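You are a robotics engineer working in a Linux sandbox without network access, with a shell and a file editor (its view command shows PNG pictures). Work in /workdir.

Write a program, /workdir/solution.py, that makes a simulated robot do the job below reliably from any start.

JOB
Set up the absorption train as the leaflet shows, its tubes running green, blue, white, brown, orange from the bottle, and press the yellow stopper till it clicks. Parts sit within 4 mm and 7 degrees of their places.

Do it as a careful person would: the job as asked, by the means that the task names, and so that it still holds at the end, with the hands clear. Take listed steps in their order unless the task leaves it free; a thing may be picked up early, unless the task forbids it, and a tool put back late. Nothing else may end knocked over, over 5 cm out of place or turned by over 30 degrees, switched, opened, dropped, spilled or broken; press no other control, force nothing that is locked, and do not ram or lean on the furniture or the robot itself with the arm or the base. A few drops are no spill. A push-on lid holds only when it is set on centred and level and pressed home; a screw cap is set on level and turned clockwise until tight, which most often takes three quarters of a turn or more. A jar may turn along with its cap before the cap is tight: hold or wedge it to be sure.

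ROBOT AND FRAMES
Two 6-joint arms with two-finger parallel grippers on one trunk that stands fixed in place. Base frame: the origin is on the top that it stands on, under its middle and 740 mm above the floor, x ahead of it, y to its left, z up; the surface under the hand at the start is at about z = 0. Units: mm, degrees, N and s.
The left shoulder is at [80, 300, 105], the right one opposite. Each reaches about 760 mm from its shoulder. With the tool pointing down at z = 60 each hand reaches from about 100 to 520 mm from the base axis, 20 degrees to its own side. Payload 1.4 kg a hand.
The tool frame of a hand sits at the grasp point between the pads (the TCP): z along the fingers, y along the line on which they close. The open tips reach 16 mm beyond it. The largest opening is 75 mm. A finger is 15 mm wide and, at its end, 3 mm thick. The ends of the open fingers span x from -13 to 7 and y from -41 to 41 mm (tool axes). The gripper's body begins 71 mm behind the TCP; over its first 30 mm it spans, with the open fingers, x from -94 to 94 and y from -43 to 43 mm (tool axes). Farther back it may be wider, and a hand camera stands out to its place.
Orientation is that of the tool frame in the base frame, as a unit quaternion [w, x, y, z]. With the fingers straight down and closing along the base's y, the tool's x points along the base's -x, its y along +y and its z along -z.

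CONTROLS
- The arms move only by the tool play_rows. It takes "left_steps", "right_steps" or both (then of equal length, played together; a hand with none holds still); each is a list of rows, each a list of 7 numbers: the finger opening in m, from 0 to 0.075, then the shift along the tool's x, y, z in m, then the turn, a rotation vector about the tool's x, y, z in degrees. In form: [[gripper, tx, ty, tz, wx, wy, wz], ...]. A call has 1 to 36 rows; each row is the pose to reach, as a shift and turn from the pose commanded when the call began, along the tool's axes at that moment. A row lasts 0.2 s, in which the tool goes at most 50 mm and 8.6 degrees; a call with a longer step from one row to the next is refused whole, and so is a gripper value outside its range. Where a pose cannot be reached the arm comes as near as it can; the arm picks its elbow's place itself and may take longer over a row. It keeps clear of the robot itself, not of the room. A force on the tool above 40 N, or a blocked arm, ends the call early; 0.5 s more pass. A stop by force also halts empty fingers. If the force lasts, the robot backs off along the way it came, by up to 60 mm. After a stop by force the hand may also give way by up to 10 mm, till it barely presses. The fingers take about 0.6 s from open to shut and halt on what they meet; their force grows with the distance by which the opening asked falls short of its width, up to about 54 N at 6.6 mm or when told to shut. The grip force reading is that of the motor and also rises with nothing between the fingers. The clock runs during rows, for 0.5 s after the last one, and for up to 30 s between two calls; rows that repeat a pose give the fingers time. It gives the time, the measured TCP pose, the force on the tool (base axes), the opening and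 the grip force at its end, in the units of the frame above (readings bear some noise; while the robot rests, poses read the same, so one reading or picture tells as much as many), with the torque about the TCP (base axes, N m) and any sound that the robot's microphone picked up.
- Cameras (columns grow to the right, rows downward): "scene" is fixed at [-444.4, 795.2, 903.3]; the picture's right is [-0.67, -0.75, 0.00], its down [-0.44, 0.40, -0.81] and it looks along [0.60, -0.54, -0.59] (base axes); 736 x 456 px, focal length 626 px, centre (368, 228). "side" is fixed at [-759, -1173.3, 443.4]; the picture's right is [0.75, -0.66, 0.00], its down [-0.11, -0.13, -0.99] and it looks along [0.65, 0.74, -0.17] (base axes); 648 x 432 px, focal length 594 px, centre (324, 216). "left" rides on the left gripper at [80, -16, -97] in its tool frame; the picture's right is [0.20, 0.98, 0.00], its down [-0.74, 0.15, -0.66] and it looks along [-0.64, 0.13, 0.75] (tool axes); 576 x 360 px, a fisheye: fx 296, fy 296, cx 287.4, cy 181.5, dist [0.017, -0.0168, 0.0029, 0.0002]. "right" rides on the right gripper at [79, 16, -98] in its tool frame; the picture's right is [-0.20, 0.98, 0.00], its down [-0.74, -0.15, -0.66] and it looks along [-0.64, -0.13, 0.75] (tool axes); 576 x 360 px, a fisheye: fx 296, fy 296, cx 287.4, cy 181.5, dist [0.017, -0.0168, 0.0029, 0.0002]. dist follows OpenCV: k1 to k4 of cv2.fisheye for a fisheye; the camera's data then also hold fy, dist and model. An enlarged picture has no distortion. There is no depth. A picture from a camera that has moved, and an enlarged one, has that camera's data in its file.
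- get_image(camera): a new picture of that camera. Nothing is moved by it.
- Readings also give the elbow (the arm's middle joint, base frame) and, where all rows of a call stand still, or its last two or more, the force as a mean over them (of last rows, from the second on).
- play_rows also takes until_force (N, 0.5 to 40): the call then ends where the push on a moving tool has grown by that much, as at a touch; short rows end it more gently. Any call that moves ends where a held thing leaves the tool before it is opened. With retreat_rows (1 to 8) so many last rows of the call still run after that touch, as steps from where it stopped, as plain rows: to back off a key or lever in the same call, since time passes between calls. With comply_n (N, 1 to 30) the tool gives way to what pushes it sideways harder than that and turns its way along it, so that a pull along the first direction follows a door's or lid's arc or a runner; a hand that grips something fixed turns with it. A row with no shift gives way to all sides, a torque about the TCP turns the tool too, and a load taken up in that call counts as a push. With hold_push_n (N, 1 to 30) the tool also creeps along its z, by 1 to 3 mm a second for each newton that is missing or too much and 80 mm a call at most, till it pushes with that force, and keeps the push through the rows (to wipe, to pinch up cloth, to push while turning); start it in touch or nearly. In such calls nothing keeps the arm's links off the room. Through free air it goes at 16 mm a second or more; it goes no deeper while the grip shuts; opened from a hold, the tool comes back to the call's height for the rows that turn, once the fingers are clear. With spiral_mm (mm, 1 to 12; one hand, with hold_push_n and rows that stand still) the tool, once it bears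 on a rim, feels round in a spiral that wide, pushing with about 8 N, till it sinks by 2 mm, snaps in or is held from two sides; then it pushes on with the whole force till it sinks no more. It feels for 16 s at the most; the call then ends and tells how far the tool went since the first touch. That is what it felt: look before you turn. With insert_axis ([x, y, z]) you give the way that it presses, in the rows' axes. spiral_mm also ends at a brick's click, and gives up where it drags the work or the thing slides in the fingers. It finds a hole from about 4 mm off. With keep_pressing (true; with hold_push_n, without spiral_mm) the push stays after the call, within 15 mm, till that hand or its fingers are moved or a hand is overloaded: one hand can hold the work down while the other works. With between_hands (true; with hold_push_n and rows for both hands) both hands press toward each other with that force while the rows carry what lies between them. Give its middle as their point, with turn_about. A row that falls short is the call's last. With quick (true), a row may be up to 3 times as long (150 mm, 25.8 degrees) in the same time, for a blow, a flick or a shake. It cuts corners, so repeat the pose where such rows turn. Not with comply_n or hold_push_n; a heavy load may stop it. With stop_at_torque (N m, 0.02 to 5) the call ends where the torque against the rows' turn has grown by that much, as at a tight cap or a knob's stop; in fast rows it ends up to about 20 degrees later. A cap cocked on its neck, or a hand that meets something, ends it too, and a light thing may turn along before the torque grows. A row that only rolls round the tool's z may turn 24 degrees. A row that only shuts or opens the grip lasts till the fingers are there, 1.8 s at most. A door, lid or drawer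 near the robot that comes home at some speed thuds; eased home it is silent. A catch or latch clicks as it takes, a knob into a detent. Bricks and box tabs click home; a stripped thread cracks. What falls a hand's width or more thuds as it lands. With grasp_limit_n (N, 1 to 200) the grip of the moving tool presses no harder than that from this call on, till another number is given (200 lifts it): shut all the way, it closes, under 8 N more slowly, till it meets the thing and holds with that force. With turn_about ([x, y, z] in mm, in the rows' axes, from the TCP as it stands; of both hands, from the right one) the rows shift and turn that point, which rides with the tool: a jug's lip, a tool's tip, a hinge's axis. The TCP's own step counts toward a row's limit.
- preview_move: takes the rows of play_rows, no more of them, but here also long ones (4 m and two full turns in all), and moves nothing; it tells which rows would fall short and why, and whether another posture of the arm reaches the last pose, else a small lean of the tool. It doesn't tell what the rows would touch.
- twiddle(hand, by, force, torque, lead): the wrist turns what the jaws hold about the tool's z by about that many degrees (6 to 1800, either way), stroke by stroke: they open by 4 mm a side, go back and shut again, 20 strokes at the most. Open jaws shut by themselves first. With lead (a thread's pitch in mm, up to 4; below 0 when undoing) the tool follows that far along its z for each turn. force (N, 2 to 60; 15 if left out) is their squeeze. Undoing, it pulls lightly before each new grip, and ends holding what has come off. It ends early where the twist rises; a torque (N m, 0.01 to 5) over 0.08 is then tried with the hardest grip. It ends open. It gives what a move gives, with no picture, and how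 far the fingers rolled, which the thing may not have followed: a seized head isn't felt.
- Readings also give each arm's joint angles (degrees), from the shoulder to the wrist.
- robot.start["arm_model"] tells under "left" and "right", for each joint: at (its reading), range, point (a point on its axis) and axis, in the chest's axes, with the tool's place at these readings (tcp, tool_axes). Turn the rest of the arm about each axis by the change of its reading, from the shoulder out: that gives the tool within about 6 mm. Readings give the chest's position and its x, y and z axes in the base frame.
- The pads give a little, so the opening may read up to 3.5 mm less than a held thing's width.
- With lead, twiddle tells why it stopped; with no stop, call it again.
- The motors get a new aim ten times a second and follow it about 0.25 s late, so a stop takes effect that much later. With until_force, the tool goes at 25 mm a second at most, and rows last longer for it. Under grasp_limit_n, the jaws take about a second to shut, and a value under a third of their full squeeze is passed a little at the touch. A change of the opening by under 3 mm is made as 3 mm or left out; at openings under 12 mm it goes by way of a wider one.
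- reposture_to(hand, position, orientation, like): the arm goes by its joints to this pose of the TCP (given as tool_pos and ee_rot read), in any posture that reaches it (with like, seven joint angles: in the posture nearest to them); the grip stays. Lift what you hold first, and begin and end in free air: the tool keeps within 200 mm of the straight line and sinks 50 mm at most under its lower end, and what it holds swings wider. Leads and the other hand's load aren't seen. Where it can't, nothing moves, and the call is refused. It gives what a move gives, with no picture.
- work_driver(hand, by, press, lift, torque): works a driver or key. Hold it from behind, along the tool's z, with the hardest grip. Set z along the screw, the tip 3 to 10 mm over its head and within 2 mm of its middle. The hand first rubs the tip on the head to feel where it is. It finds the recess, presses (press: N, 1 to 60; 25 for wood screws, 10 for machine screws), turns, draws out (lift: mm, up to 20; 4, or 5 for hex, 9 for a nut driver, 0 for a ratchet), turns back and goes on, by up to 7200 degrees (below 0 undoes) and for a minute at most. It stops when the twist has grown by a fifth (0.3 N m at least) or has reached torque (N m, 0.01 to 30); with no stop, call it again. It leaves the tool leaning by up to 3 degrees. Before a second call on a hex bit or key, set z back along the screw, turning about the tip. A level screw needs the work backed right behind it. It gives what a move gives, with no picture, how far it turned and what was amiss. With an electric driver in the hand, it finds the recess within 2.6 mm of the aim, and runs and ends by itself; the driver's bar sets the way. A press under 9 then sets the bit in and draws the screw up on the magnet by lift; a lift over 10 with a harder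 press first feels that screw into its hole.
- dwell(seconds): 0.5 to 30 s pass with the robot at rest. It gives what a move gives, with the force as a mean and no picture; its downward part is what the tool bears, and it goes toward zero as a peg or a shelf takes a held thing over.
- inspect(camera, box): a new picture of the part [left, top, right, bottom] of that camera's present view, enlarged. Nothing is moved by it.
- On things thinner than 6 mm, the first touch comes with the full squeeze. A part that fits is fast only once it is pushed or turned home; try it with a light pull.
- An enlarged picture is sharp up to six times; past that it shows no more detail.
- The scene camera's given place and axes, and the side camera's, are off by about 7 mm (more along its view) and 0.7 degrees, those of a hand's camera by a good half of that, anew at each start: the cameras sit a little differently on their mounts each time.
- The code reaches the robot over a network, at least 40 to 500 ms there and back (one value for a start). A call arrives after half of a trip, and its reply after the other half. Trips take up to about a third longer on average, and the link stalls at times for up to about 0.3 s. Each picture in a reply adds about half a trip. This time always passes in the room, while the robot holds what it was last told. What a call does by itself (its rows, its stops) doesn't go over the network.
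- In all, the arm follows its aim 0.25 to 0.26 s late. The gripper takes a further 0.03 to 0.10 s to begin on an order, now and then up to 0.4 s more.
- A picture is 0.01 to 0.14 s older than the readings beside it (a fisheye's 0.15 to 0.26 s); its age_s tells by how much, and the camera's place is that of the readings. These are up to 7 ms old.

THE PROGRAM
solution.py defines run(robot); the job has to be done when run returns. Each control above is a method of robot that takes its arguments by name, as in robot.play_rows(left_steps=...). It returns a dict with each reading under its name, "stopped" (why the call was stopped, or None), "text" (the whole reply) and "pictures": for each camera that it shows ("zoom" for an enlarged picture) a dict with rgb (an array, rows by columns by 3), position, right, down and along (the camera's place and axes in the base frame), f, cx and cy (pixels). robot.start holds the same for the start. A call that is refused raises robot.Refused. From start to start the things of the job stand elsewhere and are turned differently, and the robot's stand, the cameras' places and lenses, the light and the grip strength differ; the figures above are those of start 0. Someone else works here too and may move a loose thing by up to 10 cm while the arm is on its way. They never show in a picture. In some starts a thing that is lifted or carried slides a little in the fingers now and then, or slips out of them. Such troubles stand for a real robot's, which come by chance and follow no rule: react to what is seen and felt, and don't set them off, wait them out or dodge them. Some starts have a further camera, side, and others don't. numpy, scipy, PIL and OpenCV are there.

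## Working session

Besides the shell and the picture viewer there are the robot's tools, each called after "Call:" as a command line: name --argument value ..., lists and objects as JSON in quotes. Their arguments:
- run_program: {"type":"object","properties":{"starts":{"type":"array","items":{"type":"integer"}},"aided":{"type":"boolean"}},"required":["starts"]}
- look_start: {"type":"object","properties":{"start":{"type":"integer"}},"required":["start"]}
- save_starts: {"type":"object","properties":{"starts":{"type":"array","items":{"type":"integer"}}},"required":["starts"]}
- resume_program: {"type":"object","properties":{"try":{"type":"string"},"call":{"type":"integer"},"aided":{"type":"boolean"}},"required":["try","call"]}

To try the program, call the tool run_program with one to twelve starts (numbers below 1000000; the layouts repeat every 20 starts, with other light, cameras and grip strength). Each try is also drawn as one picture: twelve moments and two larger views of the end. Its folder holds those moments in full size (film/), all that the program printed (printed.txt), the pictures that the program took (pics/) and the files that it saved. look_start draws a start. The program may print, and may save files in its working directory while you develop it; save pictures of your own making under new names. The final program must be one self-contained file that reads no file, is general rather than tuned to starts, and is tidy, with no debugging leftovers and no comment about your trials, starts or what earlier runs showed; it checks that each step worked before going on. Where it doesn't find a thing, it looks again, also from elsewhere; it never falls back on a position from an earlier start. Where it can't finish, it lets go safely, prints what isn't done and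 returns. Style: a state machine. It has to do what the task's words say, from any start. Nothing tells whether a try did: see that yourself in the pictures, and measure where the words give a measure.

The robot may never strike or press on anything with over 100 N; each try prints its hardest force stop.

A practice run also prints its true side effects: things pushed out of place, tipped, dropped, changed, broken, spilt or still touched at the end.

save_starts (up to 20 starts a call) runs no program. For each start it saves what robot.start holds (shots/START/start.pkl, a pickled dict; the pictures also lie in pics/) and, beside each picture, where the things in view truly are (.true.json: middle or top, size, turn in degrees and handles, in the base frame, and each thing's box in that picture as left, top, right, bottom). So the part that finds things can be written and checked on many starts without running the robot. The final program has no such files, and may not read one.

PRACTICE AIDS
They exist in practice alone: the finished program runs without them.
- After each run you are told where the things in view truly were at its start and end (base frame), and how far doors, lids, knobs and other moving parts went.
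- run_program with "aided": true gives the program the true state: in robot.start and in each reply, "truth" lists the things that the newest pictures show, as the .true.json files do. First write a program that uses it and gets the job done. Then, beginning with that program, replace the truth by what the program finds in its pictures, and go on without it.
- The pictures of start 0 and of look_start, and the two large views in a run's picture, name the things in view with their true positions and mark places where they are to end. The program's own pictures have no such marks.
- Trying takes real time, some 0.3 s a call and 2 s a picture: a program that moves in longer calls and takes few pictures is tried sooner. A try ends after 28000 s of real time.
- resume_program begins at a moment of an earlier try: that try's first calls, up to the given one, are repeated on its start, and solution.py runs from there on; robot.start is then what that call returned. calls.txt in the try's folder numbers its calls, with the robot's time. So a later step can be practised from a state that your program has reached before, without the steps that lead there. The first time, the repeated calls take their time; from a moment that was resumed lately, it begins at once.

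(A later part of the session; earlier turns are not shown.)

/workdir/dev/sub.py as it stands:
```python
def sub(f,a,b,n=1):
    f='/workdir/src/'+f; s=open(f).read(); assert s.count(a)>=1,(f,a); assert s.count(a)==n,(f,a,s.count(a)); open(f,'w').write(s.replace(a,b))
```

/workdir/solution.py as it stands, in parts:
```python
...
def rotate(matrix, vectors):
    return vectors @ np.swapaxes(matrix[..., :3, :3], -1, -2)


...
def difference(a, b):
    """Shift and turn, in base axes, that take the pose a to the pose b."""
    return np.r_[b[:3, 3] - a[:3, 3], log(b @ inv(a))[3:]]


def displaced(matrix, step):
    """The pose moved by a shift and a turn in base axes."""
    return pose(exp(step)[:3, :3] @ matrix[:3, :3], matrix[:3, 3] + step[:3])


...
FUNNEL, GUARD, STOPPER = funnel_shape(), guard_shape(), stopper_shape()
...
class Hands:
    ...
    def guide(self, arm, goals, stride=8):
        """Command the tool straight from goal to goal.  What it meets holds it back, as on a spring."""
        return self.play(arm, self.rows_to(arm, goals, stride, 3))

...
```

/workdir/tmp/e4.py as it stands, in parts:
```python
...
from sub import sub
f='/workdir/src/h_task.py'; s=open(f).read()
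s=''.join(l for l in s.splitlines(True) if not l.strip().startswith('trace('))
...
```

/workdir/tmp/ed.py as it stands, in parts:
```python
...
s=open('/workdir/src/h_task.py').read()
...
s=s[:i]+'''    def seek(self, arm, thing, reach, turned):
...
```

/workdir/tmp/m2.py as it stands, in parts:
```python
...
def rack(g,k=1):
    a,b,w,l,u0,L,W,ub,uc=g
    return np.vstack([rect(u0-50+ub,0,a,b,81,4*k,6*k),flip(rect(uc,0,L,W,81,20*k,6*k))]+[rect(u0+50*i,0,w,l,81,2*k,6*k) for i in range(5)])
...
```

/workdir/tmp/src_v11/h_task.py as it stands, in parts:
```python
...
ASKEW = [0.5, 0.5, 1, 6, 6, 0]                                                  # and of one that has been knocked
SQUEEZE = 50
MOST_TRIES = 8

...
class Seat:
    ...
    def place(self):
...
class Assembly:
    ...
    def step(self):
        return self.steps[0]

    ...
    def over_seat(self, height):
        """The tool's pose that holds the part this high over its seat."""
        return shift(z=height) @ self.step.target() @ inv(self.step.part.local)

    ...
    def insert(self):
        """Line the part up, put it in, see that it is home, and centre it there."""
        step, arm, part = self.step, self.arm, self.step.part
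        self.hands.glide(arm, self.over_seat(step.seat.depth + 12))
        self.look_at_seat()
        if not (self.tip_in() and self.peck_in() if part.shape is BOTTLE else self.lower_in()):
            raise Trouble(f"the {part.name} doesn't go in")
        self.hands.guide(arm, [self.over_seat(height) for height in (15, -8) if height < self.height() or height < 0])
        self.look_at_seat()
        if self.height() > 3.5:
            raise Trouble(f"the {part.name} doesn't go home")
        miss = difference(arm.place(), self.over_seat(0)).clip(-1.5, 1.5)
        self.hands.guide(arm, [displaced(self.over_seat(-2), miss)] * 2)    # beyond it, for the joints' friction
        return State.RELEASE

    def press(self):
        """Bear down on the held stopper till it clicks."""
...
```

```bash
cd /workdir; grep -E "GT|== (approach|insert|release) (guard|orange)" runs/061_start167/log.txt | cut -c1-260
```

```text
== approach orange tube call 220 t=320.9
  GT APPROACH orange tube brown  [-0.6 -1.2  0. ] t0 s[21.0, 58.0, 122.0]
  GT GRASP orange tube brown  [-0.6 -1.2  0. ] t0 s[21.0, 58.0, 122.0]
  GT LIFT orange tube brown  [-0.6 -1.2  0. ] t0 s[21.0, 58.0, 122.0]
  GT CARRY orange tube brown  [-0.6 -1.2  0. ] t0 s[21.0, 58.0, 122.0]
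== insert orange tube call 237 t=353.1
  GT INSERT orange tube brown  [-0.6 -1.2  0. ] t0 s[21.0, 58.0, 122.0]
  GT INSERT orange tube brown  [-0.6 -1.2  0. ] t0 s[21.0, 58.0, 122.0] | orange [-0.3 -1.6  0. ] t0 s[21.0, 58.0, 122.0]
== release orange tube call 255 t=373.7
  GT CHECK orange tube brown  [-0.6 -1.2  0. ] t0 s[21.0, 58.0, 122.0] | orange [-0.3 -1.6  0. ] t0 s[21.0, 58.0, 122.0]
  GT APPROACH brown-orange brown  [ 0.4 -1.2  0. ] t1 s[21.0, 58.0, 122.0] | orange [-0.3 -1.8  0. ] t1 s[21.0, 58.0, 122.0]
  GT GRASP brown-orange brown  [ 0.4 -1.2  0. ] t1 s[21.0, 58.0, 122.0] | orange [-0.3 -1.8  0. ] t1 s[21.0, 58.0, 122.0]
  GT LIFT brown-orange brown  [ 0.4 -1.2  0. ] t1 s[21.0, 58.0, 122.0] | orange [-0.3 -1.8  0. ] t1 s[21.0, 58.0, 122.0]
  GT CARRY brown-orange brown  [ 0.4 -1.2  0. ] t1 s[21.0, 58.0, 122.0] | orange [-0.3 -1.8  0. ] t1 s[21.0, 58.0, 122.0]
  GT INSERT brown-orange brown  [ 0.4 -1.2  0. ] t1 s[21.0, 58.0, 122.0] | orange [-0.3 -1.8  0. ] t1 s[21.0, 58.0, 122.0]
  GT INSERT brown-orange brown  [-0.6 -1.3  0. ] t0 s[21.0, 58.0, 122.0] | orange [-0.3 -1.8  0. ] t0 s[21.0, 58.0, 122.0] | glass  [-0.8 -1.2  1. ] t1 s[69.0, 19.0, 50.0]
  GT CHECK brown-orange brown  [ 0.4 -1.2  0. ] t1 s[21.0, 58.0, 122.0] | orange [-0.2 -2.8  0. ] t1 s[21.0, 58.0, 122.0] | glass  [ 0.3 -2.1  0. ] t0 s[69.0, 19.0, 50.0]
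== approach guard tube call 460 t=646.4
  GT APPROACH guard tube brown  [ 0.4 -1.3  0. ] t1 s[21.0, 58.0, 122.0] | orange [-0.2 -2.8  0. ] t1 s[21.0, 58.0, 122.0] | glass  [ 0.3 -2.1  0. ] t0 s[69.0, 19.0, 50.0]
  GT GRASP guard tube brown  [ 0.4 -1.2  0. ] t1 s[21.0, 58.0, 122.0] | orange [-0.2 -2.8  0. ] t1 s[21.0, 58.0, 122.0] | glass  [ 0.3 -2.1  0. ] t0 s[69.0, 19.0, 50.0]
  GT LIFT guard tube brown  [ 0.4 -1.2  0. ] t1 s[21.0, 58.0, 122.0] | orange [-0.2 -2.8  0. ] t1 s[21.0, 58.0, 122.0] | glass  [ 0.3 -2.1  0. ] t0 s[69.0, 19.0, 50.0]
  GT CARRY guard tube brown  [ 0.4 -1.2  0. ] t1 s[21.0, 58.0, 122.0] | orange [-0.2 -2.8  0. ] t1 s[21.0, 58.0, 122.0] | glass  [ 0.3 -2.1  0. ] t0 s[69.0, 19.0, 50.0]
== insert guard tube call 479 t=676.0
  GT INSERT guard tube brown  [ 0.4 -1.2  0. ] t1 s[21.0, 58.0, 122.0] | orange [-0.2 -2.8  0. ] t1 s[21.0, 58.0, 122.0] | glass  [ 0.3 -2.1  0. ] t0 s[69.0, 19.0, 50.0]
  GT INSERT guard tube brown  [-0.6 -1.3  0. ] t0 s[21.0, 58.0, 122.0] | orange [-0.3 -1.8  0. ] t1 s[21.0, 58.0, 122.0] | glass  [-0.8 -1.2  0. ] t0 s[69.0, 19.0, 50.0] | guard  [-0.1 -0.7  0. ] t2 s[19.0, 19.0, 88.0]
== release guard tube call 491 t=688.6
  GT CHECK guard tube brown  [-0.6 -1.4  0. ] t0 s[21.0, 58.0, 122.0] | orange [-0.3 -1.9  0. ] t1 s[21.0, 58.0, 122.0] | glass  [-0.9 -0.2  1. ] t1 s[69.0, 19.0, 50.0] | guard  [-2.2  0.1  0. ] t1 s[19.0, 19.0, 88.0]
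  GT APPROACH funnel brown  [-0.6 -1.3  0. ] t0 s[21.0, 58.0, 122.0] | orange [-0.3 -1.9  0. ] t1 s[21.0, 58.0, 122.0] | glass  [-0.9 -0.2  1. ] t1 s[69.0, 19.0, 50.0] | guard  [-2.2  0.1  0. ] t1 s[19.0, 19.0, 88.0]
  GT GRASP funnel brown  [-0.6 -1.3  0. ] t0 s[21.0, 58.0, 122.0] | orange [-0.3 -1.8  0. ] t1 s[21.0, 58.0, 122.0] | glass  [-0.9 -0.2  1. ] t1 s[69.0, 19.0, 50.0] | guard  [-2.2  0.1  0. ] t1 s[19.0, 19.0, 88.0]
  GT LIFT funnel brown  [-0.6 -1.3  0. ] t0 s[21.0, 58.0, 122.0] | orange [-0.3 -1.8  0. ] t1 s[21.0, 58.0, 122.0] | glass  [-0.9 -0.2  1. ] t1 s[69.0, 19.0, 50.0] | guard  [-2.2  0.1  0. ] t1 s[19.0, 19.0, 88.0]
  GT CARRY funnel brown  [-0.6 -1.3  0. ] t0 s[21.0, 58.0, 122.0] | orange [-0.3 -1.8  0. ] t1 s[21.0, 58.0, 122.0] | glass  [-0.9 -0.2  1. ] t1 s[69.0, 19.0, 50.0] | guard  [-2.2  0.1  0. ] t1 s[19.0, 19.0, 88.0]
  GT INSERT funnel brown  [-0.6 -1.3  0. ] t0 s[21.0, 58.0, 122.0] | orange [-0.3 -1.8  0. ] t1 s[21.0, 58.0, 122.0] | glass  [-0.9 -0.2  1. ] t1 s[69.0, 19.0, 50.0] | guard  [-2.2  0.1  0. ] t1 s[19.0, 19.0, 88.0]
  GT INSERT funnel brown  [-0.6 -1.3  0. ] t0 s[21.0, 58.0, 122.0] | orange [-0.3 -1.8  0. ] t1 s[21.0, 58.0, 122.0] | glass  [-0.9 -0.1  1. ] t1 s[69.0, 19.0, 50.0] | guard  [-2.2  0.2  0. ] t1 s[19.0, 19.0, 88.0]
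  GT CHECK funnel brown  [-0.6 -1.3  0. ] t0 s[21.0, 58.0, 122.0] | orange [-0.3 -1.7  0. ] t1 s[21.0, 58.0, 122.0] | glass  [-0.9 -0.1  1. ] t1 s[69.0, 19.0, 50.0] | guard  [-2.2  0.2  0. ] t1 s[19.0, 19.0, 88.0]
```

```bash
cd /workdir && python3 - <<'E'
import sys; sys.path.insert(0,'dev')
from sub import sub
sub('h_task.py','''        miss = difference(arm.place(), self.over_seat(0)).clip(-1.5, 1.5)
        self.hands.guide(arm, [displaced(self.over_seat(-2), miss)] * 2)    # beyond it, for the joints' friction
''','''        miss = difference(arm.place(), self.over_seat(0)).clip(-1.5, 1.5)
        if part.shape is GUARD:
            miss[:3] += rotate(self.rack.place(), GUARD_DRAW)
        self.hands.guide(arm, [displaced(self.over_seat(-2), miss)] * 2)    # beyond it, for the joints' friction
''')
sub('h_task.py','''SQUEEZE = 50
''','''GUARD_DRAW = np.array([2.0, -4.5, 0.0])     # in the rack's axes, against the way the guard tube tips its U-tube
SQUEEZE = 50
''')
E
cat > tmp/mk.sh <<'E'
# usage: mk.sh rundir call along across
python3 dev/build.py tail "RESUME='/workdir/runs/$1/state$2.pkl'" "STOP_AT=lambda s,n: s.step.part.name=='funnel'" "GUARD_DRAW=np.array([$3,$4,0.0])"
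E
sh tmp/mk.sh 061_start167 479 2.0 -4.5; tail -5 solution.py
```

```text
STOP_AT=lambda s,n: s.step.part.name=='funnel'


GUARD_DRAW=np.array([2.0,-4.5,0.0])
```

Call:
resume_program --try "061_start167" --call 479

```text
start 167: the program ran to its end; ended at 695 s after 19 calls; force stops 0; side effects: none; picture: runs/062_start167/film.png
truly, at the start (base frame, mm): absorption rack middle [268.0, 158.0, 41.0], turned -96.0 degrees; two-necked bottle middle [222.0, 478.0, 64.0], turned -92.0 degrees; green absorption tube middle [342.0, 429.0, 63.0], turned -92.0 degrees; blue absorption tube middle [345.0, 566.0, 63.0], turned -92.0 degrees; white absorption tube middle [340.0, 383.0, 63.0], turned -92.0 degrees; brown absorption tube middle [344.0, 520.0, 63.0], turned -92.0 degrees; orange absorption tube middle [343.0, 474.0, 63.0], turned -92.0 degrees; glass bridge middle [220.0, -102.0, 30.0], turned -90.0 degrees; glass bridge middle [220.0, -218.0, 30.0], turned -90.0 degrees; glass bridge middle [280.0, -102.0, 30.0], turned -90.0 degrees; glass bridge middle [280.0, -218.0, 30.0], turned -90.0 degrees; glass bridge middle [340.0, -102.0, 30.0], turned -90.0 degrees; guard tube middle [400.0, -210.0, 49.0], turned -90.0 degrees; dropping funnel middle [400.0, -110.0, 57.0], turned -90.0 degrees; funnel stopper middle [340.0, -218.0, 21.0], turned 90.0 degrees; bridge tray middle [305.0, -160.0, 9.0], turned -90.0 degrees
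truly, at the end (base frame, mm): absorption rack middle [268.0, 158.0, 41.0], turned -96.0 degrees; two-necked bottle middle [280.0, 283.0, 77.0], turned -96.0 degrees; green absorption tube middle [276.0, 233.0, 76.0], turned -96.0 degrees; blue absorption tube middle [271.0, 183.0, 76.0], turned -96.0 degrees; white absorption tube middle [265.0, 134.0, 76.0], turned -96.0 degrees; brown absorption tube middle [260.0, 84.0, 76.0], turned -96.0 degrees; orange absorption tube middle [255.0, 34.0, 76.0], turned -96.0 degrees; glass bridge middle [259.0, 260.0, 150.0], turned -96.0 degrees; glass bridge middle [292.0, 206.0, 150.0], turned -96.0 degrees; glass bridge middle [248.0, 160.0, 150.0], turned -97.0 degrees; glass bridge middle [281.0, 106.0, 150.0], turned -96.0 degrees; glass bridge middle [238.0, 60.0, 150.0], turned -96.0 degrees; guard tube middle [272.0, 30.0, 169.0], turned -97.0 degrees; dropping funnel middle [400.0, -110.0, 57.0], turned -90.0 degrees; funnel stopper middle [340.0, -218.0, 21.0], turned 90.0 degrees; absorption tube tray middle [292.0, 476.0, 27.0], turned -92.0 degrees
[498] real 3.03754564
```

```bash
cd /workdir; cat runs/062_start167/log.txt | cut -c1-170 | tail -22; sh tmp/mk.sh 061_start167 479 0.8 -2.2
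```

```text
  (489) r n=5 at [278.9  33.8 191.6] lag [-0.1  0.4 -0.7 -0.2  0.1  0.2] F [1.1 1.7 2.3] w 16.8 g 40.7   
  lower_in True 0.6
  (490) r n=1 at [279.3  33.9 190.9] lag [ 0.4  0.2  3.6  0.3 -0.5  0. ] F [0.3 2.  3.5] w 16.8 g 40.3   
  (491) r n=1 at [279.3  33.9 190.9] lag [ 0.4  0.2  3.6  0.3 -0.4  0.1] F [0.1 0.6 2.6] w 16.8 g 40.7   
    [492] r rack 0.86 d=[-0.2 -0.1 -0.3 -0.   0.   0.1]
    [492] r orange tube 0.84 d=[-0.   0.   0.2 -0.3 -0.3 -0.2]
    [492] r guard tube 0.73 d=[ 0.  -0.1 -0.  -0.2 -0.   0. ]
  (493) r n=2 at [275.1  32.3 192.5] lag [ 0.9 -0.7 -0.7  0.4 -0.5  0.2] F [ 0.2 -0.7 -1.9] w 16.8 g 40.9   
  insert State.RELEASE 1.5
== release guard tube call 493 t=690.3
  (494) r n=1 at [276.7  32.3 192.4] lag [ 0.9 -0.3 -2.4 -0.3  0.  -0.1] F [1.7 3.4 2. ] w 16.8 g 40.5   
  (495) r n=3 at [275.4  32.5 192.5] lag [-0.4  0.  -2.3 -0.2  0.   0.2] F [ 1.   0.5 -0.8] w 33.6 g 0.1   
  (496) r n=5 at [275.1  31.6 227.9] lag [-0.7 -0.8 -0.5  0.1  0.   0. ] F [ 1.  -0.9 -0.1] w 33.6 g 0.1   
  (497) r n=1 at [275.2  31.6 227.8] lag [-0.6 -0.8 -0.6  0.1  0.   0. ] F [-0.3 -1.1 -0.8] w 33.6 g 0.0   
== check guard tube call 497 t=695.0
    [498] r rack 0.00 d=[ 0.  0.  0. -0.  0. -0.]
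    [498] r orange tube 0.63 d=[ 0.6 -0.6 -0.8  0.   0.2 -0. ]
    [498] r guard tube 0.76 d=[-0.1 -1.1  2.2  1.9  1.1  0.1]
  guard tube placed [-0.8  0.2  2.   0.9 -1.9  0.1]
== next guard tube call 498 t=695.0
== approach funnel call 498 t=695.0
real 3.03754564
```

Call:
resume_program --try "061_start167" --call 479

```text
start 167: the program ran to its end; ended at 696 s after 20 calls; force stops 0; side effects: none; picture: runs/063_start167/film.png
truly, at the start (base frame, mm): absorption rack middle [268.0, 158.0, 41.0], turned -96.0 degrees; two-necked bottle middle [222.0, 478.0, 64.0], turned -92.0 degrees; green absorption tube middle [342.0, 429.0, 63.0], turned -92.0 degrees; blue absorption tube middle [345.0, 566.0, 63.0], turned -92.0 degrees; white absorption tube middle [340.0, 383.0, 63.0], turned -92.0 degrees; brown absorption tube middle [344.0, 520.0, 63.0], turned -92.0 degrees; orange absorption tube middle [343.0, 474.0, 63.0], turned -92.0 degrees; glass bridge middle [220.0, -102.0, 30.0], turned -90.0 degrees; glass bridge middle [220.0, -218.0, 30.0], turned -90.0 degrees; glass bridge middle [280.0, -102.0, 30.0], turned -90.0 degrees; glass bridge middle [280.0, -218.0, 30.0], turned -90.0 degrees; glass bridge middle [340.0, -102.0, 30.0], turned -90.0 degrees; guard tube middle [400.0, -210.0, 49.0], turned -90.0 degrees; dropping funnel middle [400.0, -110.0, 57.0], turned -90.0 degrees; funnel stopper middle [340.0, -218.0, 21.0], turned 90.0 degrees; bridge tray middle [305.0, -160.0, 9.0], turned -90.0 degrees
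truly, at the end (base frame, mm): absorption rack middle [268.0, 158.0, 41.0], turned -96.0 degrees; two-necked bottle middle [280.0, 283.0, 77.0], turned -96.0 degrees; green absorption tube middle [276.0, 233.0, 76.0], turned -96.0 degrees; blue absorption tube middle [271.0, 183.0, 76.0], turned -96.0 degrees; white absorption tube middle [265.0, 134.0, 76.0], turned -96.0 degrees; brown absorption tube middle [260.0, 84.0, 76.0], turned -96.0 degrees; orange absorption tube middle [255.0, 34.0, 76.0], turned -96.0 degrees; glass bridge middle [259.0, 260.0, 150.0], turned -96.0 degrees; glass bridge middle [292.0, 206.0, 150.0], turned -96.0 degrees; glass bridge middle [248.0, 160.0, 150.0], turned -97.0 degrees; glass bridge middle [282.0, 106.0, 150.0], turned -96.0 degrees; glass bridge middle [239.0, 61.0, 150.0], turned -95.0 degrees; guard tube middle [275.0, 32.0, 169.0], turned -97.0 degrees; dropping funnel middle [400.0, -110.0, 57.0], turned -90.0 degrees; funnel stopper middle [340.0, -218.0, 21.0], turned 90.0 degrees; absorption tube tray middle [292.0, 476.0, 27.0], turned -92.0 degrees
[499] real 2.169238138
```

```bash
cd /workdir && python3 - <<'E'
import sys; sys.path.insert(0,'dev')
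from sub import sub
sub('h_task.py','''GUARD_DRAW = np.array([2.0, -4.5, 0.0])     # in the rack's axes, against the way the guard tube tips its U-tube
''','''GUARD_DRAW = np.array([0.8, -2.2, 0.0])     # in the rack's axes, against the lean that the guard gives the last tube
''')
E
awk 'length>120' src/*.py; python3 dev/build.py && python3 -m py_compile solution.py && diff solution.py tmp/solution_clean_v11.py; cp solution.py tmp/solution_clean_v12.py; cp -r src tmp/src_v12
```

```text
1138d1137
< GUARD_DRAW = np.array([0.8, -2.2, 0.0])     # in the rack's axes, against the lean that the guard gives the last tube
1506,1507d1504
<         if part.shape is GUARD:
<             miss[:3] += rotate(self.rack.place(), GUARD_DRAW)
```

Call:
run_program --starts '[170,171,173,174,175,176,177,178,179,180,183,187]'

```text
start 170: the program ran to its end; ended at 758 s after 581 calls; force stops 0; side effects: none; picture: runs/064_start170/film.png
truly, at the start (base frame, mm): absorption rack middle [313.0, 59.0, 41.0], turned -86.0 degrees; two-necked bottle middle [284.0, 371.0, 64.0], turned -87.0 degrees; green absorption tube middle [408.0, 331.0, 63.0], turned -87.0 degrees; blue absorption tube middle [401.0, 468.0, 63.0], turned -87.0 degrees; white absorption tube middle [410.0, 285.0, 63.0], turned -87.0 degrees; brown absorption tube middle [403.0, 422.0, 63.0], turned -87.0 degrees; orange absorption tube middle [406.0, 376.0, 63.0], turned -87.0 degrees; glass bridge middle [270.0, -202.0, 30.0], turned -90.0 degrees; glass bridge middle [270.0, -318.0, 30.0], turned -90.0 degrees; glass bridge middle [330.0, -202.0, 30.0], turned -90.0 degrees; glass bridge middle [330.0, -318.0, 30.0], turned -90.0 degrees; glass bridge middle [390.0, -202.0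, 30.0], turned -90.0 degrees; guard tube middle [450.0, -310.0, 49.0], turned -90.0 degrees; dropping funnel middle [450.0, -210.0, 57.0], turned -90.0 degrees; funnel stopper middle [390.0, -318.0, 21.0], turned 90.0 degrees; bridge tray middle [355.0, -260.0, 9.0], turned -90.0 degrees
truly, at the end (base frame, mm): absorption rack middle [313.0, 59.0, 41.0], turned -86.0 degrees; two-necked bottle middle [303.0, 184.0, 77.0], turned -85.0 degrees; green absorption tube middle [307.0, 133.0, 76.0], turned -85.0 degrees; blue absorption tube middle [311.0, 83.0, 76.0], turned -86.0 degrees; white absorption tube middle [315.0, 34.0, 76.0], turned -86.0 degrees; brown absorption tube middle [319.0, -16.0, 76.0], turned -86.0 degrees; orange absorption tube middle [323.0, -66.0, 76.0], turned -86.0 degrees; glass bridge middle [286.0, 157.0, 150.0], turned -85.0 degrees; glass bridge middle [328.0, 110.0, 150.0], turned 94.0 degrees; glass bridge middle [294.0, 57.0, 150.0], turned -86.0 degrees; glass bridge middle [335.0, 11.0, 150.0], turned -85.0 degrees; glass bridge middle [302.0, -41.0, 151.0], turned -84.0 degrees; guard tube middle [344.0, -62.0, 169.0], turned -85.0 degrees; dropping funnel middle [323.0, 185.0, 177.0], turned -83.0 degrees; funnel stopper middle [323.0, 185.0, 233.0], turned 96.0 degrees; absorption tube tray middle [354.0, 374.0, 27.0], turned -87.0 degrees

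start 171: the program ran to its end; ended at 745 s after 542 calls; force stops 0; side effects: none; picture: runs/064_start171/film.png
truly, at the start (base frame, mm): absorption rack middle [256.0, 162.0, 41.0], turned -86.0 degrees; two-necked bottle middle [235.0, 480.0, 64.0], turned -90.0 degrees; green absorption tube middle [356.0, 434.0, 63.0], turned -90.0 degrees; blue absorption tube middle [356.0, 572.0, 63.0], turned -90.0 degrees; white absorption tube middle [356.0, 388.0, 63.0], turned -90.0 degrees; brown absorption tube middle [356.0, 526.0, 63.0], turned -90.0 degrees; orange absorption tube middle [356.0, 480.0, 63.0], turned -90.0 degrees; glass bridge middle [220.0, -102.0, 30.0], turned -90.0 degrees; glass bridge middle [220.0, -218.0, 30.0], turned -90.0 degrees; glass bridge middle [280.0, -102.0, 30.0], turned -90.0 degrees; glass bridge middle [280.0, -218.0, 30.0], turned -90.0 degrees; glass bridge middle [340.0, -102.0, 30.0], turned -90.0 degrees; guard tube middle [400.0, -210.0, 49.0], turned -90.0 degrees; dropping funnel middle [400.0, -110.0, 57.0], turned -90.0 degrees; funnel stopper middle [340.0, -218.0, 21.0], turned 90.0 degrees; absorption tube tray middle [305.0, 480.0, 27.0], turned -90.0 degrees
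truly, at the end (base frame, mm): absorption rack middle [256.0, 162.0, 41.0], turned -86.0 degrees; two-necked bottle middle [247.0, 286.0, 77.0], turned -86.0 degrees; green absorption tube middle [250.0, 237.0, 76.0], turned -86.0 degrees; blue absorption tube middle [254.0, 187.0, 76.0], turned -86.0 degrees; white absorption tube middle [258.0, 137.0, 76.0], turned -86.0 degrees; brown absorption tube middle [262.0, 87.0, 76.0], turned -86.0 degrees; orange absorption tube middle [266.0, 38.0, 76.0], turned -86.0 degrees; glass bridge middle [229.0, 259.0, 150.0], turned -88.0 degrees; glass bridge middle [269.0, 213.0, 151.0], turned -86.0 degrees; glass bridge middle [235.0, 161.0, 150.0], turned -85.0 degrees; glass bridge middle [278.0, 113.0, 150.0], turned -85.0 degrees; glass bridge middle [245.0, 61.0, 150.0], turned -84.0 degrees; guard tube middle [285.0, 39.0, 169.0], turned -87.0 degrees; dropping funnel middle [267.0, 287.0, 177.0], turned -88.0 degrees; funnel stopper middle [267.0, 287.0, 233.0], turned 97.0 degrees; absorption tube tray middle [305.0, 480.0, 27.0], turned -90.0 degrees

start 173: the program ran to its end; ended at 852 s after 588 calls; force stops 0; side effects: none; picture: runs/064_start173/film.png
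truly, at the start (base frame, mm): absorption rack middle [316.0, 47.0, 41.0], turned -88.0 degrees; two-necked bottle middle [285.0, 380.0, 64.0], turned -90.0 degrees; green absorption tube middle [406.0, 334.0, 63.0], turned -90.0 degrees; blue absorption tube middle [406.0, 472.0, 63.0], turned -90.0 degrees; white absorption tube middle [406.0, 288.0, 63.0], turned -90.0 degrees; brown absorption tube middle [406.0, 426.0, 63.0], turned -90.0 degrees; orange absorption tube middle [406.0, 380.0, 63.0], turned -90.0 degrees; glass bridge middle [270.0, -202.0, 30.0], turned -90.0 degrees; glass bridge middle [270.0, -318.0, 30.0], turned -90.0 degrees; glass bridge middle [330.0, -202.0, 30.0], turned -90.0 degrees; glass bridge middle [330.0, -318.0, 30.0], turned -90.0 degrees; glass bridge middle [390.0, -202.0, 30.0], turned -90.0 degrees; guard tube middle [450.0, -310.0, 49.0], turned -90.0 degrees; dropping funnel middle [450.0, -210.0, 57.0], turned -90.0 degrees; funnel stopper middle [390.0, -318.0, 21.0], turned 90.0 degrees; bridge tray middle [355.0, -260.0, 9.0], turned -90.0 degrees
truly, at the end (base frame, mm): absorption rack middle [316.0, 47.0, 41.0], turned -88.0 degrees; two-necked bottle middle [312.0, 172.0, 77.0], turned -87.0 degrees; green absorption tube middle [314.0, 122.0, 76.0], turned -88.0 degrees; blue absorption tube middle [315.0, 72.0, 76.0], turned -88.0 degrees; white absorption tube middle [317.0, 22.0, 76.0], turned -88.0 degrees; brown absorption tube middle [319.0, -28.0, 76.0], turned -88.0 degrees; orange absorption tube middle [321.0, -78.0, 76.0], turned -88.0 degrees; glass bridge middle [293.0, 146.0, 150.0], turned -88.0 degrees; glass bridge middle [332.0, 98.0, 151.0], turned 91.0 degrees; glass bridge middle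 [295.0, 46.0, 150.0], turned -88.0 degrees; glass bridge middle [336.0, -2.0, 151.0], turned -86.0 degrees; glass bridge middle [301.0, -53.0, 150.0], turned -87.0 degrees; guard tube middle [341.0, -75.0, 169.0], turned -82.0 degrees; dropping funnel middle [331.0, 173.0, 177.0], turned -93.0 degrees; funnel stopper middle [331.0, 173.0, 233.0], turned 88.0 degrees; absorption tube tray middle [355.0, 380.0, 27.0], turned -90.0 degrees

start 174: the program ran to its end; ended at 886 s after 581 calls; force stops 0; side effects: none; picture: runs/064_start174/film.png
truly, at the start (base frame, mm): absorption rack middle [315.0, 74.0, 41.0], turned -92.0 degrees; two-necked bottle middle [282.0, 384.0, 64.0], turned -87.0 degrees; green absorption tube middle [405.0, 343.0, 63.0], turned -87.0 degrees; blue absorption tube middle [399.0, 481.0, 63.0], turned -87.0 degrees; white absorption tube middle [407.0, 297.0, 63.0], turned -87.0 degrees; brown absorption tube middle [401.0, 435.0, 63.0], turned -87.0 degrees; orange absorption tube middle [403.0, 389.0, 63.0], turned -87.0 degrees; glass bridge middle [270.0, -202.0, 30.0], turned -90.0 degrees; glass bridge middle [270.0, -318.0, 30.0], turned -90.0 degrees; glass bridge middle [330.0, -202.0, 30.0], turned -90.0 degrees; glass bridge middle [330.0, -318.0, 30.0], turned -90.0 degrees; glass bridge middle [390.0, -202.0, 30.0], turned -90.0 degrees; guard tube middle [450.0, -310.0, 49.0], turned -90.0 degrees; dropping funnel middle [450.0, -210.0, 57.0], turned -90.0 degrees; funnel stopper middle [390.0, -318.0, 21.0], turned 90.0 degrees; bridge tray middle [355.0, -260.0, 9.0], turned -90.0 degrees
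truly, at the end (base frame, mm): absorption rack middle [315.0, 74.0, 41.0], turned -92.0 degrees; two-necked bottle middle [320.0, 198.0, 77.0], turned -92.0 degrees; green absorption tube middle [318.0, 149.0, 76.0], turned -92.0 degrees; blue absorption tube middle [316.0, 99.0, 76.0], turned -92.0 degrees; white absorption tube middle [315.0, 49.0, 76.0], turned -92.0 degrees; brown absorption tube middle [313.0, -1.0, 76.0], turned -92.0 degrees; orange absorption tube middle [312.0, -51.0, 76.0], turned -92.0 degrees; glass bridge middle [300.0, 175.0, 150.0], turned -93.0 degrees; glass bridge middle [337.0, 124.0, 150.0], turned 88.0 degrees; glass bridge middle [297.0, 75.0, 151.0], turned -92.0 degrees; glass bridge middle [334.0, 24.0, 150.0], turned -92.0 degrees; glass bridge middle [294.0, -25.0, 151.0], turned -90.0 degrees; guard tube middle [333.0, -50.0, 169.0], turned -89.0 degrees; dropping funnel middle [339.0, 198.0, 177.0], turned -91.0 degrees; funnel stopper middle [339.0, 198.0, 233.0], turned 84.0 degrees; absorption tube tray middle [352.0, 387.0, 27.0], turned -87.0 degrees

start 175: the program ran to its end; ended at 920 s after 625 calls; force stops 0; side effects: none; picture: runs/064_start175/film.png
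truly, at the start (base frame, mm): absorption rack middle [312.0, 63.0, 41.0], turned -84.0 degrees; two-necked bottle middle [271.0, 372.0, 64.0], turned -88.0 degrees; green absorption tube middle [394.0, 331.0, 63.0], turned -88.0 degrees; blue absorption tube middle [389.0, 468.0, 63.0], turned -88.0 degrees; white absorption tube middle [395.0, 285.0, 63.0], turned -88.0 degrees; brown absorption tube middle [391.0, 422.0, 63.0], turned -88.0 degrees; orange absorption tube middle [392.0, 376.0, 63.0], turned -88.0 degrees; glass bridge middle [270.0, -202.0, 30.0], turned -90.0 degrees; glass bridge middle [270.0, -318.0, 30.0], turned -90.0 degrees; glass bridge middle [330.0, -202.0, 30.0], turned -90.0 degrees; glass bridge middle [330.0, -318.0, 30.0], turned -90.0 degrees; glass bridge middle [390.0, -202.0, 30.0], turned -90.0 degrees; guard tube middle [450.0, -310.0, 49.0], turned -90.0 degrees; dropping funnel middle [450.0, -210.0, 57.0], turned -90.0 degrees; funnel stopper middle [390.0, -318.0, 21.0], turned 90.0 degrees; bridge tray middle [355.0, -260.0, 9.0], turned -90.0 degrees
truly, at the end (base frame, mm): absorption rack middle [312.0, 63.0, 41.0], turned -84.0 degrees; two-necked bottle middle [300.0, 188.0, 77.0], turned -84.0 degrees; green absorption tube middle [304.0, 138.0, 76.0], turned -85.0 degrees; blue absorption tube middle [310.0, 88.0, 76.0], turned -84.0 degrees; white absorption tube middle [314.0, 38.0, 76.0], turned -85.0 degrees; brown absorption tube middle [319.0, -11.0, 76.0], turned -84.0 degrees; orange absorption tube middle [324.0, -61.0, 76.0], turned -84.0 degrees; glass bridge middle [283.0, 162.0, 150.0], turned -84.0 degrees; glass bridge middle [326.0, 115.0, 150.0], turned 96.0 degrees; glass bridge middle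 [293.0, 61.0, 150.0], turned -84.0 degrees; glass bridge middle [336.0, 15.0, 150.0], turned -85.0 degrees; glass bridge middle [303.0, -38.0, 150.0], turned -83.0 degrees; guard tube middle [344.0, -58.0, 169.0], turned -87.0 degrees; dropping funnel middle [319.0, 190.0, 177.0], turned -87.0 degrees; funnel stopper middle [319.0, 190.0, 233.0], turned 96.0 degrees; absorption tube tray middle [341.0, 375.0, 27.0], turned -88.0 degrees
insert: the orange tube doesn't go home

start 176: the program ran to its end; ended at 912 s after 628 calls; force stops 0; side effects: none; picture: runs/064_start176/film.png
truly, at the start (base frame, mm): absorption rack middle [301.0, 172.0, 41.0], turned -92.0 degrees; two-necked bottle middle [262.0, 483.0, 64.0], turned -91.0 degrees; green absorption tube middle [382.0, 434.0, 63.0], turned -91.0 degrees; blue absorption tube middle [385.0, 572.0, 63.0], turned -91.0 degrees; white absorption tube middle [381.0, 388.0, 63.0], turned -91.0 degrees; brown absorption tube middle [384.0, 526.0, 63.0], turned -91.0 degrees; orange absorption tube middle [383.0, 480.0, 63.0], turned -91.0 degrees; glass bridge middle [270.0, -102.0, 30.0], turned -90.0 degrees; glass bridge middle [270.0, -218.0, 30.0], turned -90.0 degrees; glass bridge middle [330.0, -102.0, 30.0], turned -90.0 degrees; glass bridge middle [330.0, -218.0, 30.0], turned -90.0 degrees; glass bridge middle [390.0, -102.0, 30.0], turned -90.0 degrees; guard tube middle [450.0, -210.0, 49.0], turned -90.0 degrees; dropping funnel middle [450.0, -110.0, 57.0], turned -90.0 degrees; funnel stopper middle [390.0, -218.0, 21.0], turned 90.0 degrees; bridge tray middle [355.0, -160.0, 9.0], turned -90.0 degrees
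truly, at the end (base frame, mm): absorption rack middle [301.0, 172.0, 41.0], turned -92.0 degrees; two-necked bottle middle [306.0, 297.0, 77.0], turned -92.0 degrees; green absorption tube middle [304.0, 247.0, 76.0], turned -92.0 degrees; blue absorption tube middle [302.0, 197.0, 76.0], turned -91.0 degrees; white absorption tube middle [300.0, 147.0, 76.0], turned -92.0 degrees; brown absorption tube middle [299.0, 98.0, 76.0], turned -92.0 degrees; orange absorption tube middle [297.0, 48.0, 76.0], turned -92.0 degrees; glass bridge middle [286.0, 274.0, 150.0], turned -92.0 degrees; glass bridge middle [321.0, 222.0, 150.0], turned -92.0 degrees; glass bridge middle [283.0, 173.0, 150.0], turned -90.0 degrees; glass bridge middle [320.0, 123.0, 150.0], turned -93.0 degrees; glass bridge middle [280.0, 74.0, 151.0], turned -91.0 degrees; guard tube middle [318.0, 48.0, 169.0], turned -88.0 degrees; dropping funnel middle [325.0, 297.0, 177.0], turned -96.0 degrees; funnel stopper middle [325.0, 297.0, 233.0], turned 86.0 degrees; absorption tube tray middle [332.0, 481.0, 27.0], turned -91.0 degrees

start 177: the program ran to its end; ended at 827 s after 597 calls; force stops 0; side effects: none; picture: runs/064_start177/film.png
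truly, at the start (base frame, mm): absorption rack middle [264.0, 3.0, 41.0], turned -86.0 degrees; two-necked bottle middle [217.0, 336.0, 64.0], turned -93.0 degrees; green absorption tube middle [336.0, 283.0, 63.0], turned -92.0 degrees; blue absorption tube middle [342.0, 422.0, 63.0], turned -93.0 degrees; white absorption tube middle [334.0, 236.0, 63.0], turned -93.0 degrees; brown absorption tube middle [340.0, 376.0, 63.0], turned -93.0 degrees; orange absorption tube middle [338.0, 331.0, 63.0], turned -93.0 degrees; glass bridge middle [220.0, -252.0, 30.0], turned -90.0 degrees; glass bridge middle [220.0, -368.0, 30.0], turned -90.0 degrees; glass bridge middle [280.0, -252.0, 30.0], turned -90.0 degrees; glass bridge middle [280.0, -368.0, 30.0], turned -90.0 degrees; glass bridge middle [340.0, -252.0, 30.0], turned -90.0 degrees; guard tube middle [400.0, -360.0, 49.0], turned -90.0 degrees; dropping funnel middle [400.0, -260.0, 57.0], turned -90.0 degrees; funnel stopper middle [340.0, -368.0, 21.0], turned 90.0 degrees; absorption tube tray middle [287.0, 332.0, 27.0], turned -93.0 degrees
truly, at the end (base frame, mm): absorption rack middle [264.0, 3.0, 41.0], turned -86.0 degrees; two-necked bottle middle [255.0, 128.0, 77.0], turned -86.0 degrees; green absorption tube middle [258.0, 79.0, 76.0], turned -86.0 degrees; blue absorption tube middle [263.0, 29.0, 76.0], turned -86.0 degrees; white absorption tube middle [266.0, -21.0, 76.0], turned -86.0 degrees; brown absorption tube middle [270.0, -71.0, 76.0], turned -86.0 degrees; orange absorption tube middle [274.0, -121.0, 76.0], turned -86.0 degrees; glass bridge middle [238.0, 102.0, 150.0], turned -86.0 degrees; glass bridge middle [279.0, 55.0, 150.0], turned 95.0 degrees; glass bridge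 middle [246.0, 3.0, 150.0], turned -85.0 degrees; glass bridge middle [288.0, -45.0, 150.0], turned 94.0 degrees; glass bridge middle [254.0, -97.0, 151.0], turned -85.0 degrees; guard tube middle [295.0, -118.0, 169.0], turned -83.0 degrees; dropping funnel middle [274.0, 130.0, 177.0], turned -84.0 degrees; funnel stopper middle [274.0, 130.0, 233.0], turned 93.0 degrees; absorption tube tray middle [287.0, 332.0, 27.0], turned -93.0 degrees

start 178: the program ran to its end; ended at 809 s after 586 calls; force stops 0; side effects: none; picture: runs/064_start178/film.png
truly, at the start (base frame, mm): absorption rack middle [301.0, 57.0, 41.0], turned -90.0 degrees; two-necked bottle middle [285.0, 380.0, 64.0], turned -90.0 degrees; green absorption tube middle [406.0, 334.0, 63.0], turned -90.0 degrees; blue absorption tube middle [406.0, 472.0, 63.0], turned -90.0 degrees; white absorption tube middle [406.0, 289.0, 63.0], turned -90.0 degrees; brown absorption tube middle [406.0, 426.0, 63.0], turned -90.0 degrees; orange absorption tube middle [406.0, 380.0, 63.0], turned -90.0 degrees; glass bridge middle [270.0, -202.0, 30.0], turned -90.0 degrees; glass bridge middle [270.0, -318.0, 30.0], turned -90.0 degrees; glass bridge middle [330.0, -202.0, 30.0], turned -90.0 degrees; glass bridge middle [330.0, -318.0, 30.0], turned -90.0 degrees; glass bridge middle [390.0, -202.0, 30.0], turned -90.0 degrees; guard tube middle [450.0, -310.0, 49.0], turned -90.0 degrees; dropping funnel middle [450.0, -210.0, 57.0], turned -90.0 degrees; funnel stopper middle [390.0, -318.0, 21.0], turned 90.0 degrees; bridge tray middle [355.0, -260.0, 9.0], turned -90.0 degrees
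truly, at the end (base frame, mm): absorption rack middle [301.0, 57.0, 41.0], turned -90.0 degrees; two-necked bottle middle [301.0, 182.0, 77.0], turned -90.0 degrees; green absorption tube middle [301.0, 132.0, 76.0], turned -90.0 degrees; blue absorption tube middle [301.0, 82.0, 76.0], turned -90.0 degrees; white absorption tube middle [301.0, 32.0, 76.0], turned -90.0 degrees; brown absorption tube middle [301.0, -18.0, 76.0], turned -90.0 degrees; orange absorption tube middle [301.0, -68.0, 76.0], turned -90.0 degrees; glass bridge middle [282.0, 157.0, 151.0], turned -89.0 degrees; glass bridge middle [321.0, 107.0, 150.0], turned -90.0 degrees; glass bridge middle [283.0, 58.0, 151.0], turned -90.0 degrees; glass bridge middle [322.0, 7.0, 150.0], turned -90.0 degrees; glass bridge middle [283.0, -42.0, 151.0], turned -89.0 degrees; guard tube middle [322.0, -66.0, 169.0], turned -89.0 degrees; dropping funnel middle [320.0, 182.0, 177.0], turned -88.0 degrees; funnel stopper middle [320.0, 182.0, 233.0], turned 92.0 degrees; absorption tube tray middle [355.0, 380.0, 27.0], turned -90.0 degrees

start 179: the program ran to its end; ended at 974 s after 591 calls; force stops 0; side effects: none; picture: runs/064_start179/film.png
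truly, at the start (base frame, mm): absorption rack middle [297.0, 73.0, 41.0], turned -89.0 degrees; two-necked bottle middle [270.0, 395.0, 64.0], turned -91.0 degrees; green absorption tube middle [391.0, 348.0, 63.0], turned -91.0 degrees; blue absorption tube middle [392.0, 486.0, 63.0], turned -91.0 degrees; white absorption tube middle [390.0, 302.0, 63.0], turned -91.0 degrees; brown absorption tube middle [392.0, 440.0, 63.0], turned -91.0 degrees; orange absorption tube middle [391.0, 394.0, 63.0], turned -91.0 degrees; glass bridge middle [265.0, -178.0, 30.0], turned -89.0 degrees; glass bridge middle [266.0, -294.0, 30.0], turned -89.0 degrees; glass bridge middle [325.0, -177.0, 30.0], turned -89.0 degrees; glass bridge middle [326.0, -293.0, 30.0], turned -89.0 degrees; glass bridge middle [385.0, -176.0, 30.0], turned -89.0 degrees; guard tube middle [446.0, -284.0, 49.0], turned -89.0 degrees; dropping funnel middle [445.0, -184.0, 57.0], turned -89.0 degrees; funnel stopper middle [386.0, -292.0, 21.0], turned 91.0 degrees; bridge tray middle [350.0, -235.0, 9.0], turned -89.0 degrees
truly, at the end (base frame, mm): absorption rack middle [297.0, 73.0, 41.0], turned -89.0 degrees; two-necked bottle middle [294.0, 198.0, 77.0], turned -89.0 degrees; green absorption tube middle [295.0, 148.0, 76.0], turned -89.0 degrees; blue absorption tube middle [296.0, 98.0, 76.0], turned -88.0 degrees; white absorption tube middle [297.0, 49.0, 76.0], turned -89.0 degrees; brown absorption tube middle [299.0, -1.0, 76.0], turned -89.0 degrees; orange absorption tube middle [300.0, -51.0, 76.0], turned -89.0 degrees; glass bridge middle [276.0, 173.0, 150.0], turned -88.0 degrees; glass bridge middle [315.0, 124.0, 150.0], turned -89.0 degrees; glass bridge middle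 [278.0, 73.0, 150.0], turned -89.0 degrees; glass bridge middle [317.0, 24.0, 150.0], turned -88.0 degrees; glass bridge middle [281.0, -26.0, 151.0], turned -88.0 degrees; guard tube middle [320.0, -49.0, 169.0], turned -88.0 degrees; dropping funnel middle [314.0, 199.0, 177.0], turned -86.0 degrees; funnel stopper middle [314.0, 199.0, 233.0], turned 93.0 degrees; absorption tube tray middle [340.0, 395.0, 27.0], turned -91.0 degrees

start 180: the program ran to its end; ended at 993 s after 592 calls; force stops 0; side effects: none; picture: runs/064_start180/film.png
truly, at the start (base frame, mm): absorption rack middle [319.0, 65.0, 41.0], turned -92.0 degrees; two-necked bottle middle [265.0, 389.0, 64.0], turned -88.0 degrees; green absorption tube middle [388.0, 348.0, 63.0], turned -88.0 degrees; blue absorption tube middle [382.0, 486.0, 63.0], turned -88.0 degrees; white absorption tube middle [390.0, 302.0, 63.0], turned -88.0 degrees; brown absorption tube middle [384.0, 440.0, 63.0], turned -88.0 degrees; orange absorption tube middle [386.0, 394.0, 63.0], turned -88.0 degrees; glass bridge middle [270.0, -202.0, 30.0], turned -90.0 degrees; glass bridge middle [270.0, -318.0, 30.0], turned -90.0 degrees; glass bridge middle [330.0, -202.0, 30.0], turned -90.0 degrees; glass bridge middle [330.0, -318.0, 30.0], turned -90.0 degrees; glass bridge middle [390.0, -202.0, 30.0], turned -90.0 degrees; guard tube middle [450.0, -310.0, 49.0], turned -90.0 degrees; dropping funnel middle [450.0, -210.0, 57.0], turned -90.0 degrees; funnel stopper middle [390.0, -318.0, 21.0], turned 90.0 degrees; bridge tray middle [355.0, -260.0, 9.0], turned -90.0 degrees
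truly, at the end (base frame, mm): absorption rack middle [319.0, 65.0, 41.0], turned -92.0 degrees; two-necked bottle middle [324.0, 190.0, 77.0], turned -92.0 degrees; green absorption tube middle [322.0, 140.0, 76.0], turned -92.0 degrees; blue absorption tube middle [320.0, 90.0, 76.0], turned -92.0 degrees; white absorption tube middle [317.0, 40.0, 76.0], turned -92.0 degrees; brown absorption tube middle [315.0, -10.0, 76.0], turned -92.0 degrees; orange absorption tube middle [314.0, -60.0, 76.0], turned -92.0 degrees; glass bridge middle [304.0, 166.0, 150.0], turned -93.0 degrees; glass bridge middle [339.0, 115.0, 150.0], turned 88.0 degrees; glass bridge middle [299.0, 66.0, 150.0], turned -92.0 degrees; glass bridge middle [336.0, 14.0, 150.0], turned -93.0 degrees; glass bridge middle [295.0, -34.0, 150.0], turned -92.0 degrees; guard tube middle [332.0, -60.0, 169.0], turned -89.0 degrees; dropping funnel middle [344.0, 189.0, 177.0], turned -94.0 degrees; funnel stopper middle [344.0, 189.0, 233.0], turned 87.0 degrees; absorption tube tray middle [335.0, 392.0, 27.0], turned -88.0 degrees

start 183: the program ran to its end; ended at 760 s after 588 calls; force stops 0; side effects: none; picture: runs/064_start183/film.png
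truly, at the start (base frame, mm): absorption rack middle [269.0, 64.0, 41.0], turned -93.0 degrees; two-necked bottle middle [223.0, 401.0, 64.0], turned -94.0 degrees; green absorption tube middle [340.0, 346.0, 63.0], turned -94.0 degrees; blue absorption tube middle [350.0, 484.0, 63.0], turned -94.0 degrees; white absorption tube middle [337.0, 301.0, 63.0], turned -95.0 degrees; brown absorption tube middle [347.0, 437.0, 63.0], turned -94.0 degrees; orange absorption tube middle [343.0, 392.0, 63.0], turned -94.0 degrees; glass bridge middle [220.0, -202.0, 30.0], turned -90.0 degrees; glass bridge middle [220.0, -318.0, 30.0], turned -90.0 degrees; glass bridge middle [280.0, -202.0, 30.0], turned -90.0 degrees; glass bridge middle [280.0, -318.0, 30.0], turned -90.0 degrees; glass bridge middle [340.0, -202.0, 30.0], turned -90.0 degrees; guard tube middle [400.0, -310.0, 49.0], turned -90.0 degrees; dropping funnel middle [400.0, -210.0, 57.0], turned -90.0 degrees; funnel stopper middle [340.0, -318.0, 21.0], turned 90.0 degrees; bridge tray middle [305.0, -260.0, 9.0], turned -90.0 degrees
truly, at the end (base frame, mm): absorption rack middle [269.0, 64.0, 41.0], turned -93.0 degrees; two-necked bottle middle [275.0, 189.0, 77.0], turned -93.0 degrees; green absorption tube middle [273.0, 139.0, 76.0], turned -93.0 degrees; blue absorption tube middle [270.0, 89.0, 76.0], turned -93.0 degrees; white absorption tube middle [267.0, 39.0, 76.0], turned -93.0 degrees; brown absorption tube middle [264.0, -11.0, 76.0], turned -93.0 degrees; orange absorption tube middle [263.0, -61.0, 76.0], turned -93.0 degrees; glass bridge middle [255.0, 165.0, 150.0], turned -92.0 degrees; glass bridge middle [290.0, 113.0, 150.0], turned 87.0 degrees; glass bridge middle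 [249.0, 65.0, 150.0], turned -93.0 degrees; glass bridge middle [285.0, 13.0, 150.0], turned 87.0 degrees; glass bridge middle [244.0, -34.0, 150.0], turned -91.0 degrees; guard tube middle [282.0, -61.0, 169.0], turned -85.0 degrees; dropping funnel middle [294.0, 188.0, 177.0], turned -93.0 degrees; funnel stopper middle [294.0, 188.0, 233.0], turned 89.0 degrees; absorption tube tray middle [292.0, 396.0, 27.0], turned -94.0 degrees

start 187: the program ran to its end; ended at 819 s after 595 calls; force stops 0; side effects: none; picture: runs/064_start187/film.png
truly, at the start (base frame, mm): absorption rack middle [268.0, 158.0, 41.0], turned -96.0 degrees; two-necked bottle middle [222.0, 478.0, 64.0], turned -92.0 degrees; green absorption tube middle [342.0, 429.0, 63.0], turned -92.0 degrees; blue absorption tube middle [345.0, 566.0, 63.0], turned -92.0 degrees; white absorption tube middle [340.0, 383.0, 63.0], turned -92.0 degrees; brown absorption tube middle [344.0, 520.0, 63.0], turned -92.0 degrees; orange absorption tube middle [343.0, 474.0, 63.0], turned -92.0 degrees; glass bridge middle [220.0, -102.0, 30.0], turned -90.0 degrees; glass bridge middle [220.0, -218.0, 30.0], turned -90.0 degrees; glass bridge middle [280.0, -102.0, 30.0], turned -90.0 degrees; glass bridge middle [280.0, -218.0, 30.0], turned -90.0 degrees; glass bridge middle [340.0, -102.0, 30.0], turned -90.0 degrees; guard tube middle [400.0, -210.0, 49.0], turned -90.0 degrees; dropping funnel middle [400.0, -110.0, 57.0], turned -90.0 degrees; funnel stopper middle [340.0, -218.0, 21.0], turned 90.0 degrees; bridge tray middle [305.0, -160.0, 9.0], turned -90.0 degrees
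truly, at the end (base frame, mm): absorption rack middle [268.0, 158.0, 41.0], turned -96.0 degrees; two-necked bottle middle [281.0, 282.0, 77.0], turned -96.0 degrees; green absorption tube middle [276.0, 233.0, 76.0], turned -96.0 degrees; blue absorption tube middle [270.0, 183.0, 76.0], turned -96.0 degrees; white absorption tube middle [265.0, 133.0, 76.0], turned -96.0 degrees; brown absorption tube middle [260.0, 84.0, 76.0], turned -96.0 degrees; orange absorption tube middle [255.0, 34.0, 76.0], turned -96.0 degrees; glass bridge middle [259.0, 259.0, 150.0], turned -98.0 degrees; glass bridge middle [291.0, 206.0, 151.0], turned -96.0 degrees; glass bridge middle [247.0, 161.0, 150.0], turned -96.0 degrees; glass bridge middle [280.0, 107.0, 151.0], turned -97.0 degrees; glass bridge middle [238.0, 62.0, 150.0], turned -93.0 degrees; guard tube middle [275.0, 33.0, 169.0], turned -95.0 degrees; dropping funnel middle [301.0, 280.0, 177.0], turned -98.0 degrees; funnel stopper middle [301.0, 280.0, 233.0], turned 84.0 degrees; absorption tube tray middle [292.0, 476.0, 27.0], turned -92.0 degrees
lift: the bottle isn't in the hand
```

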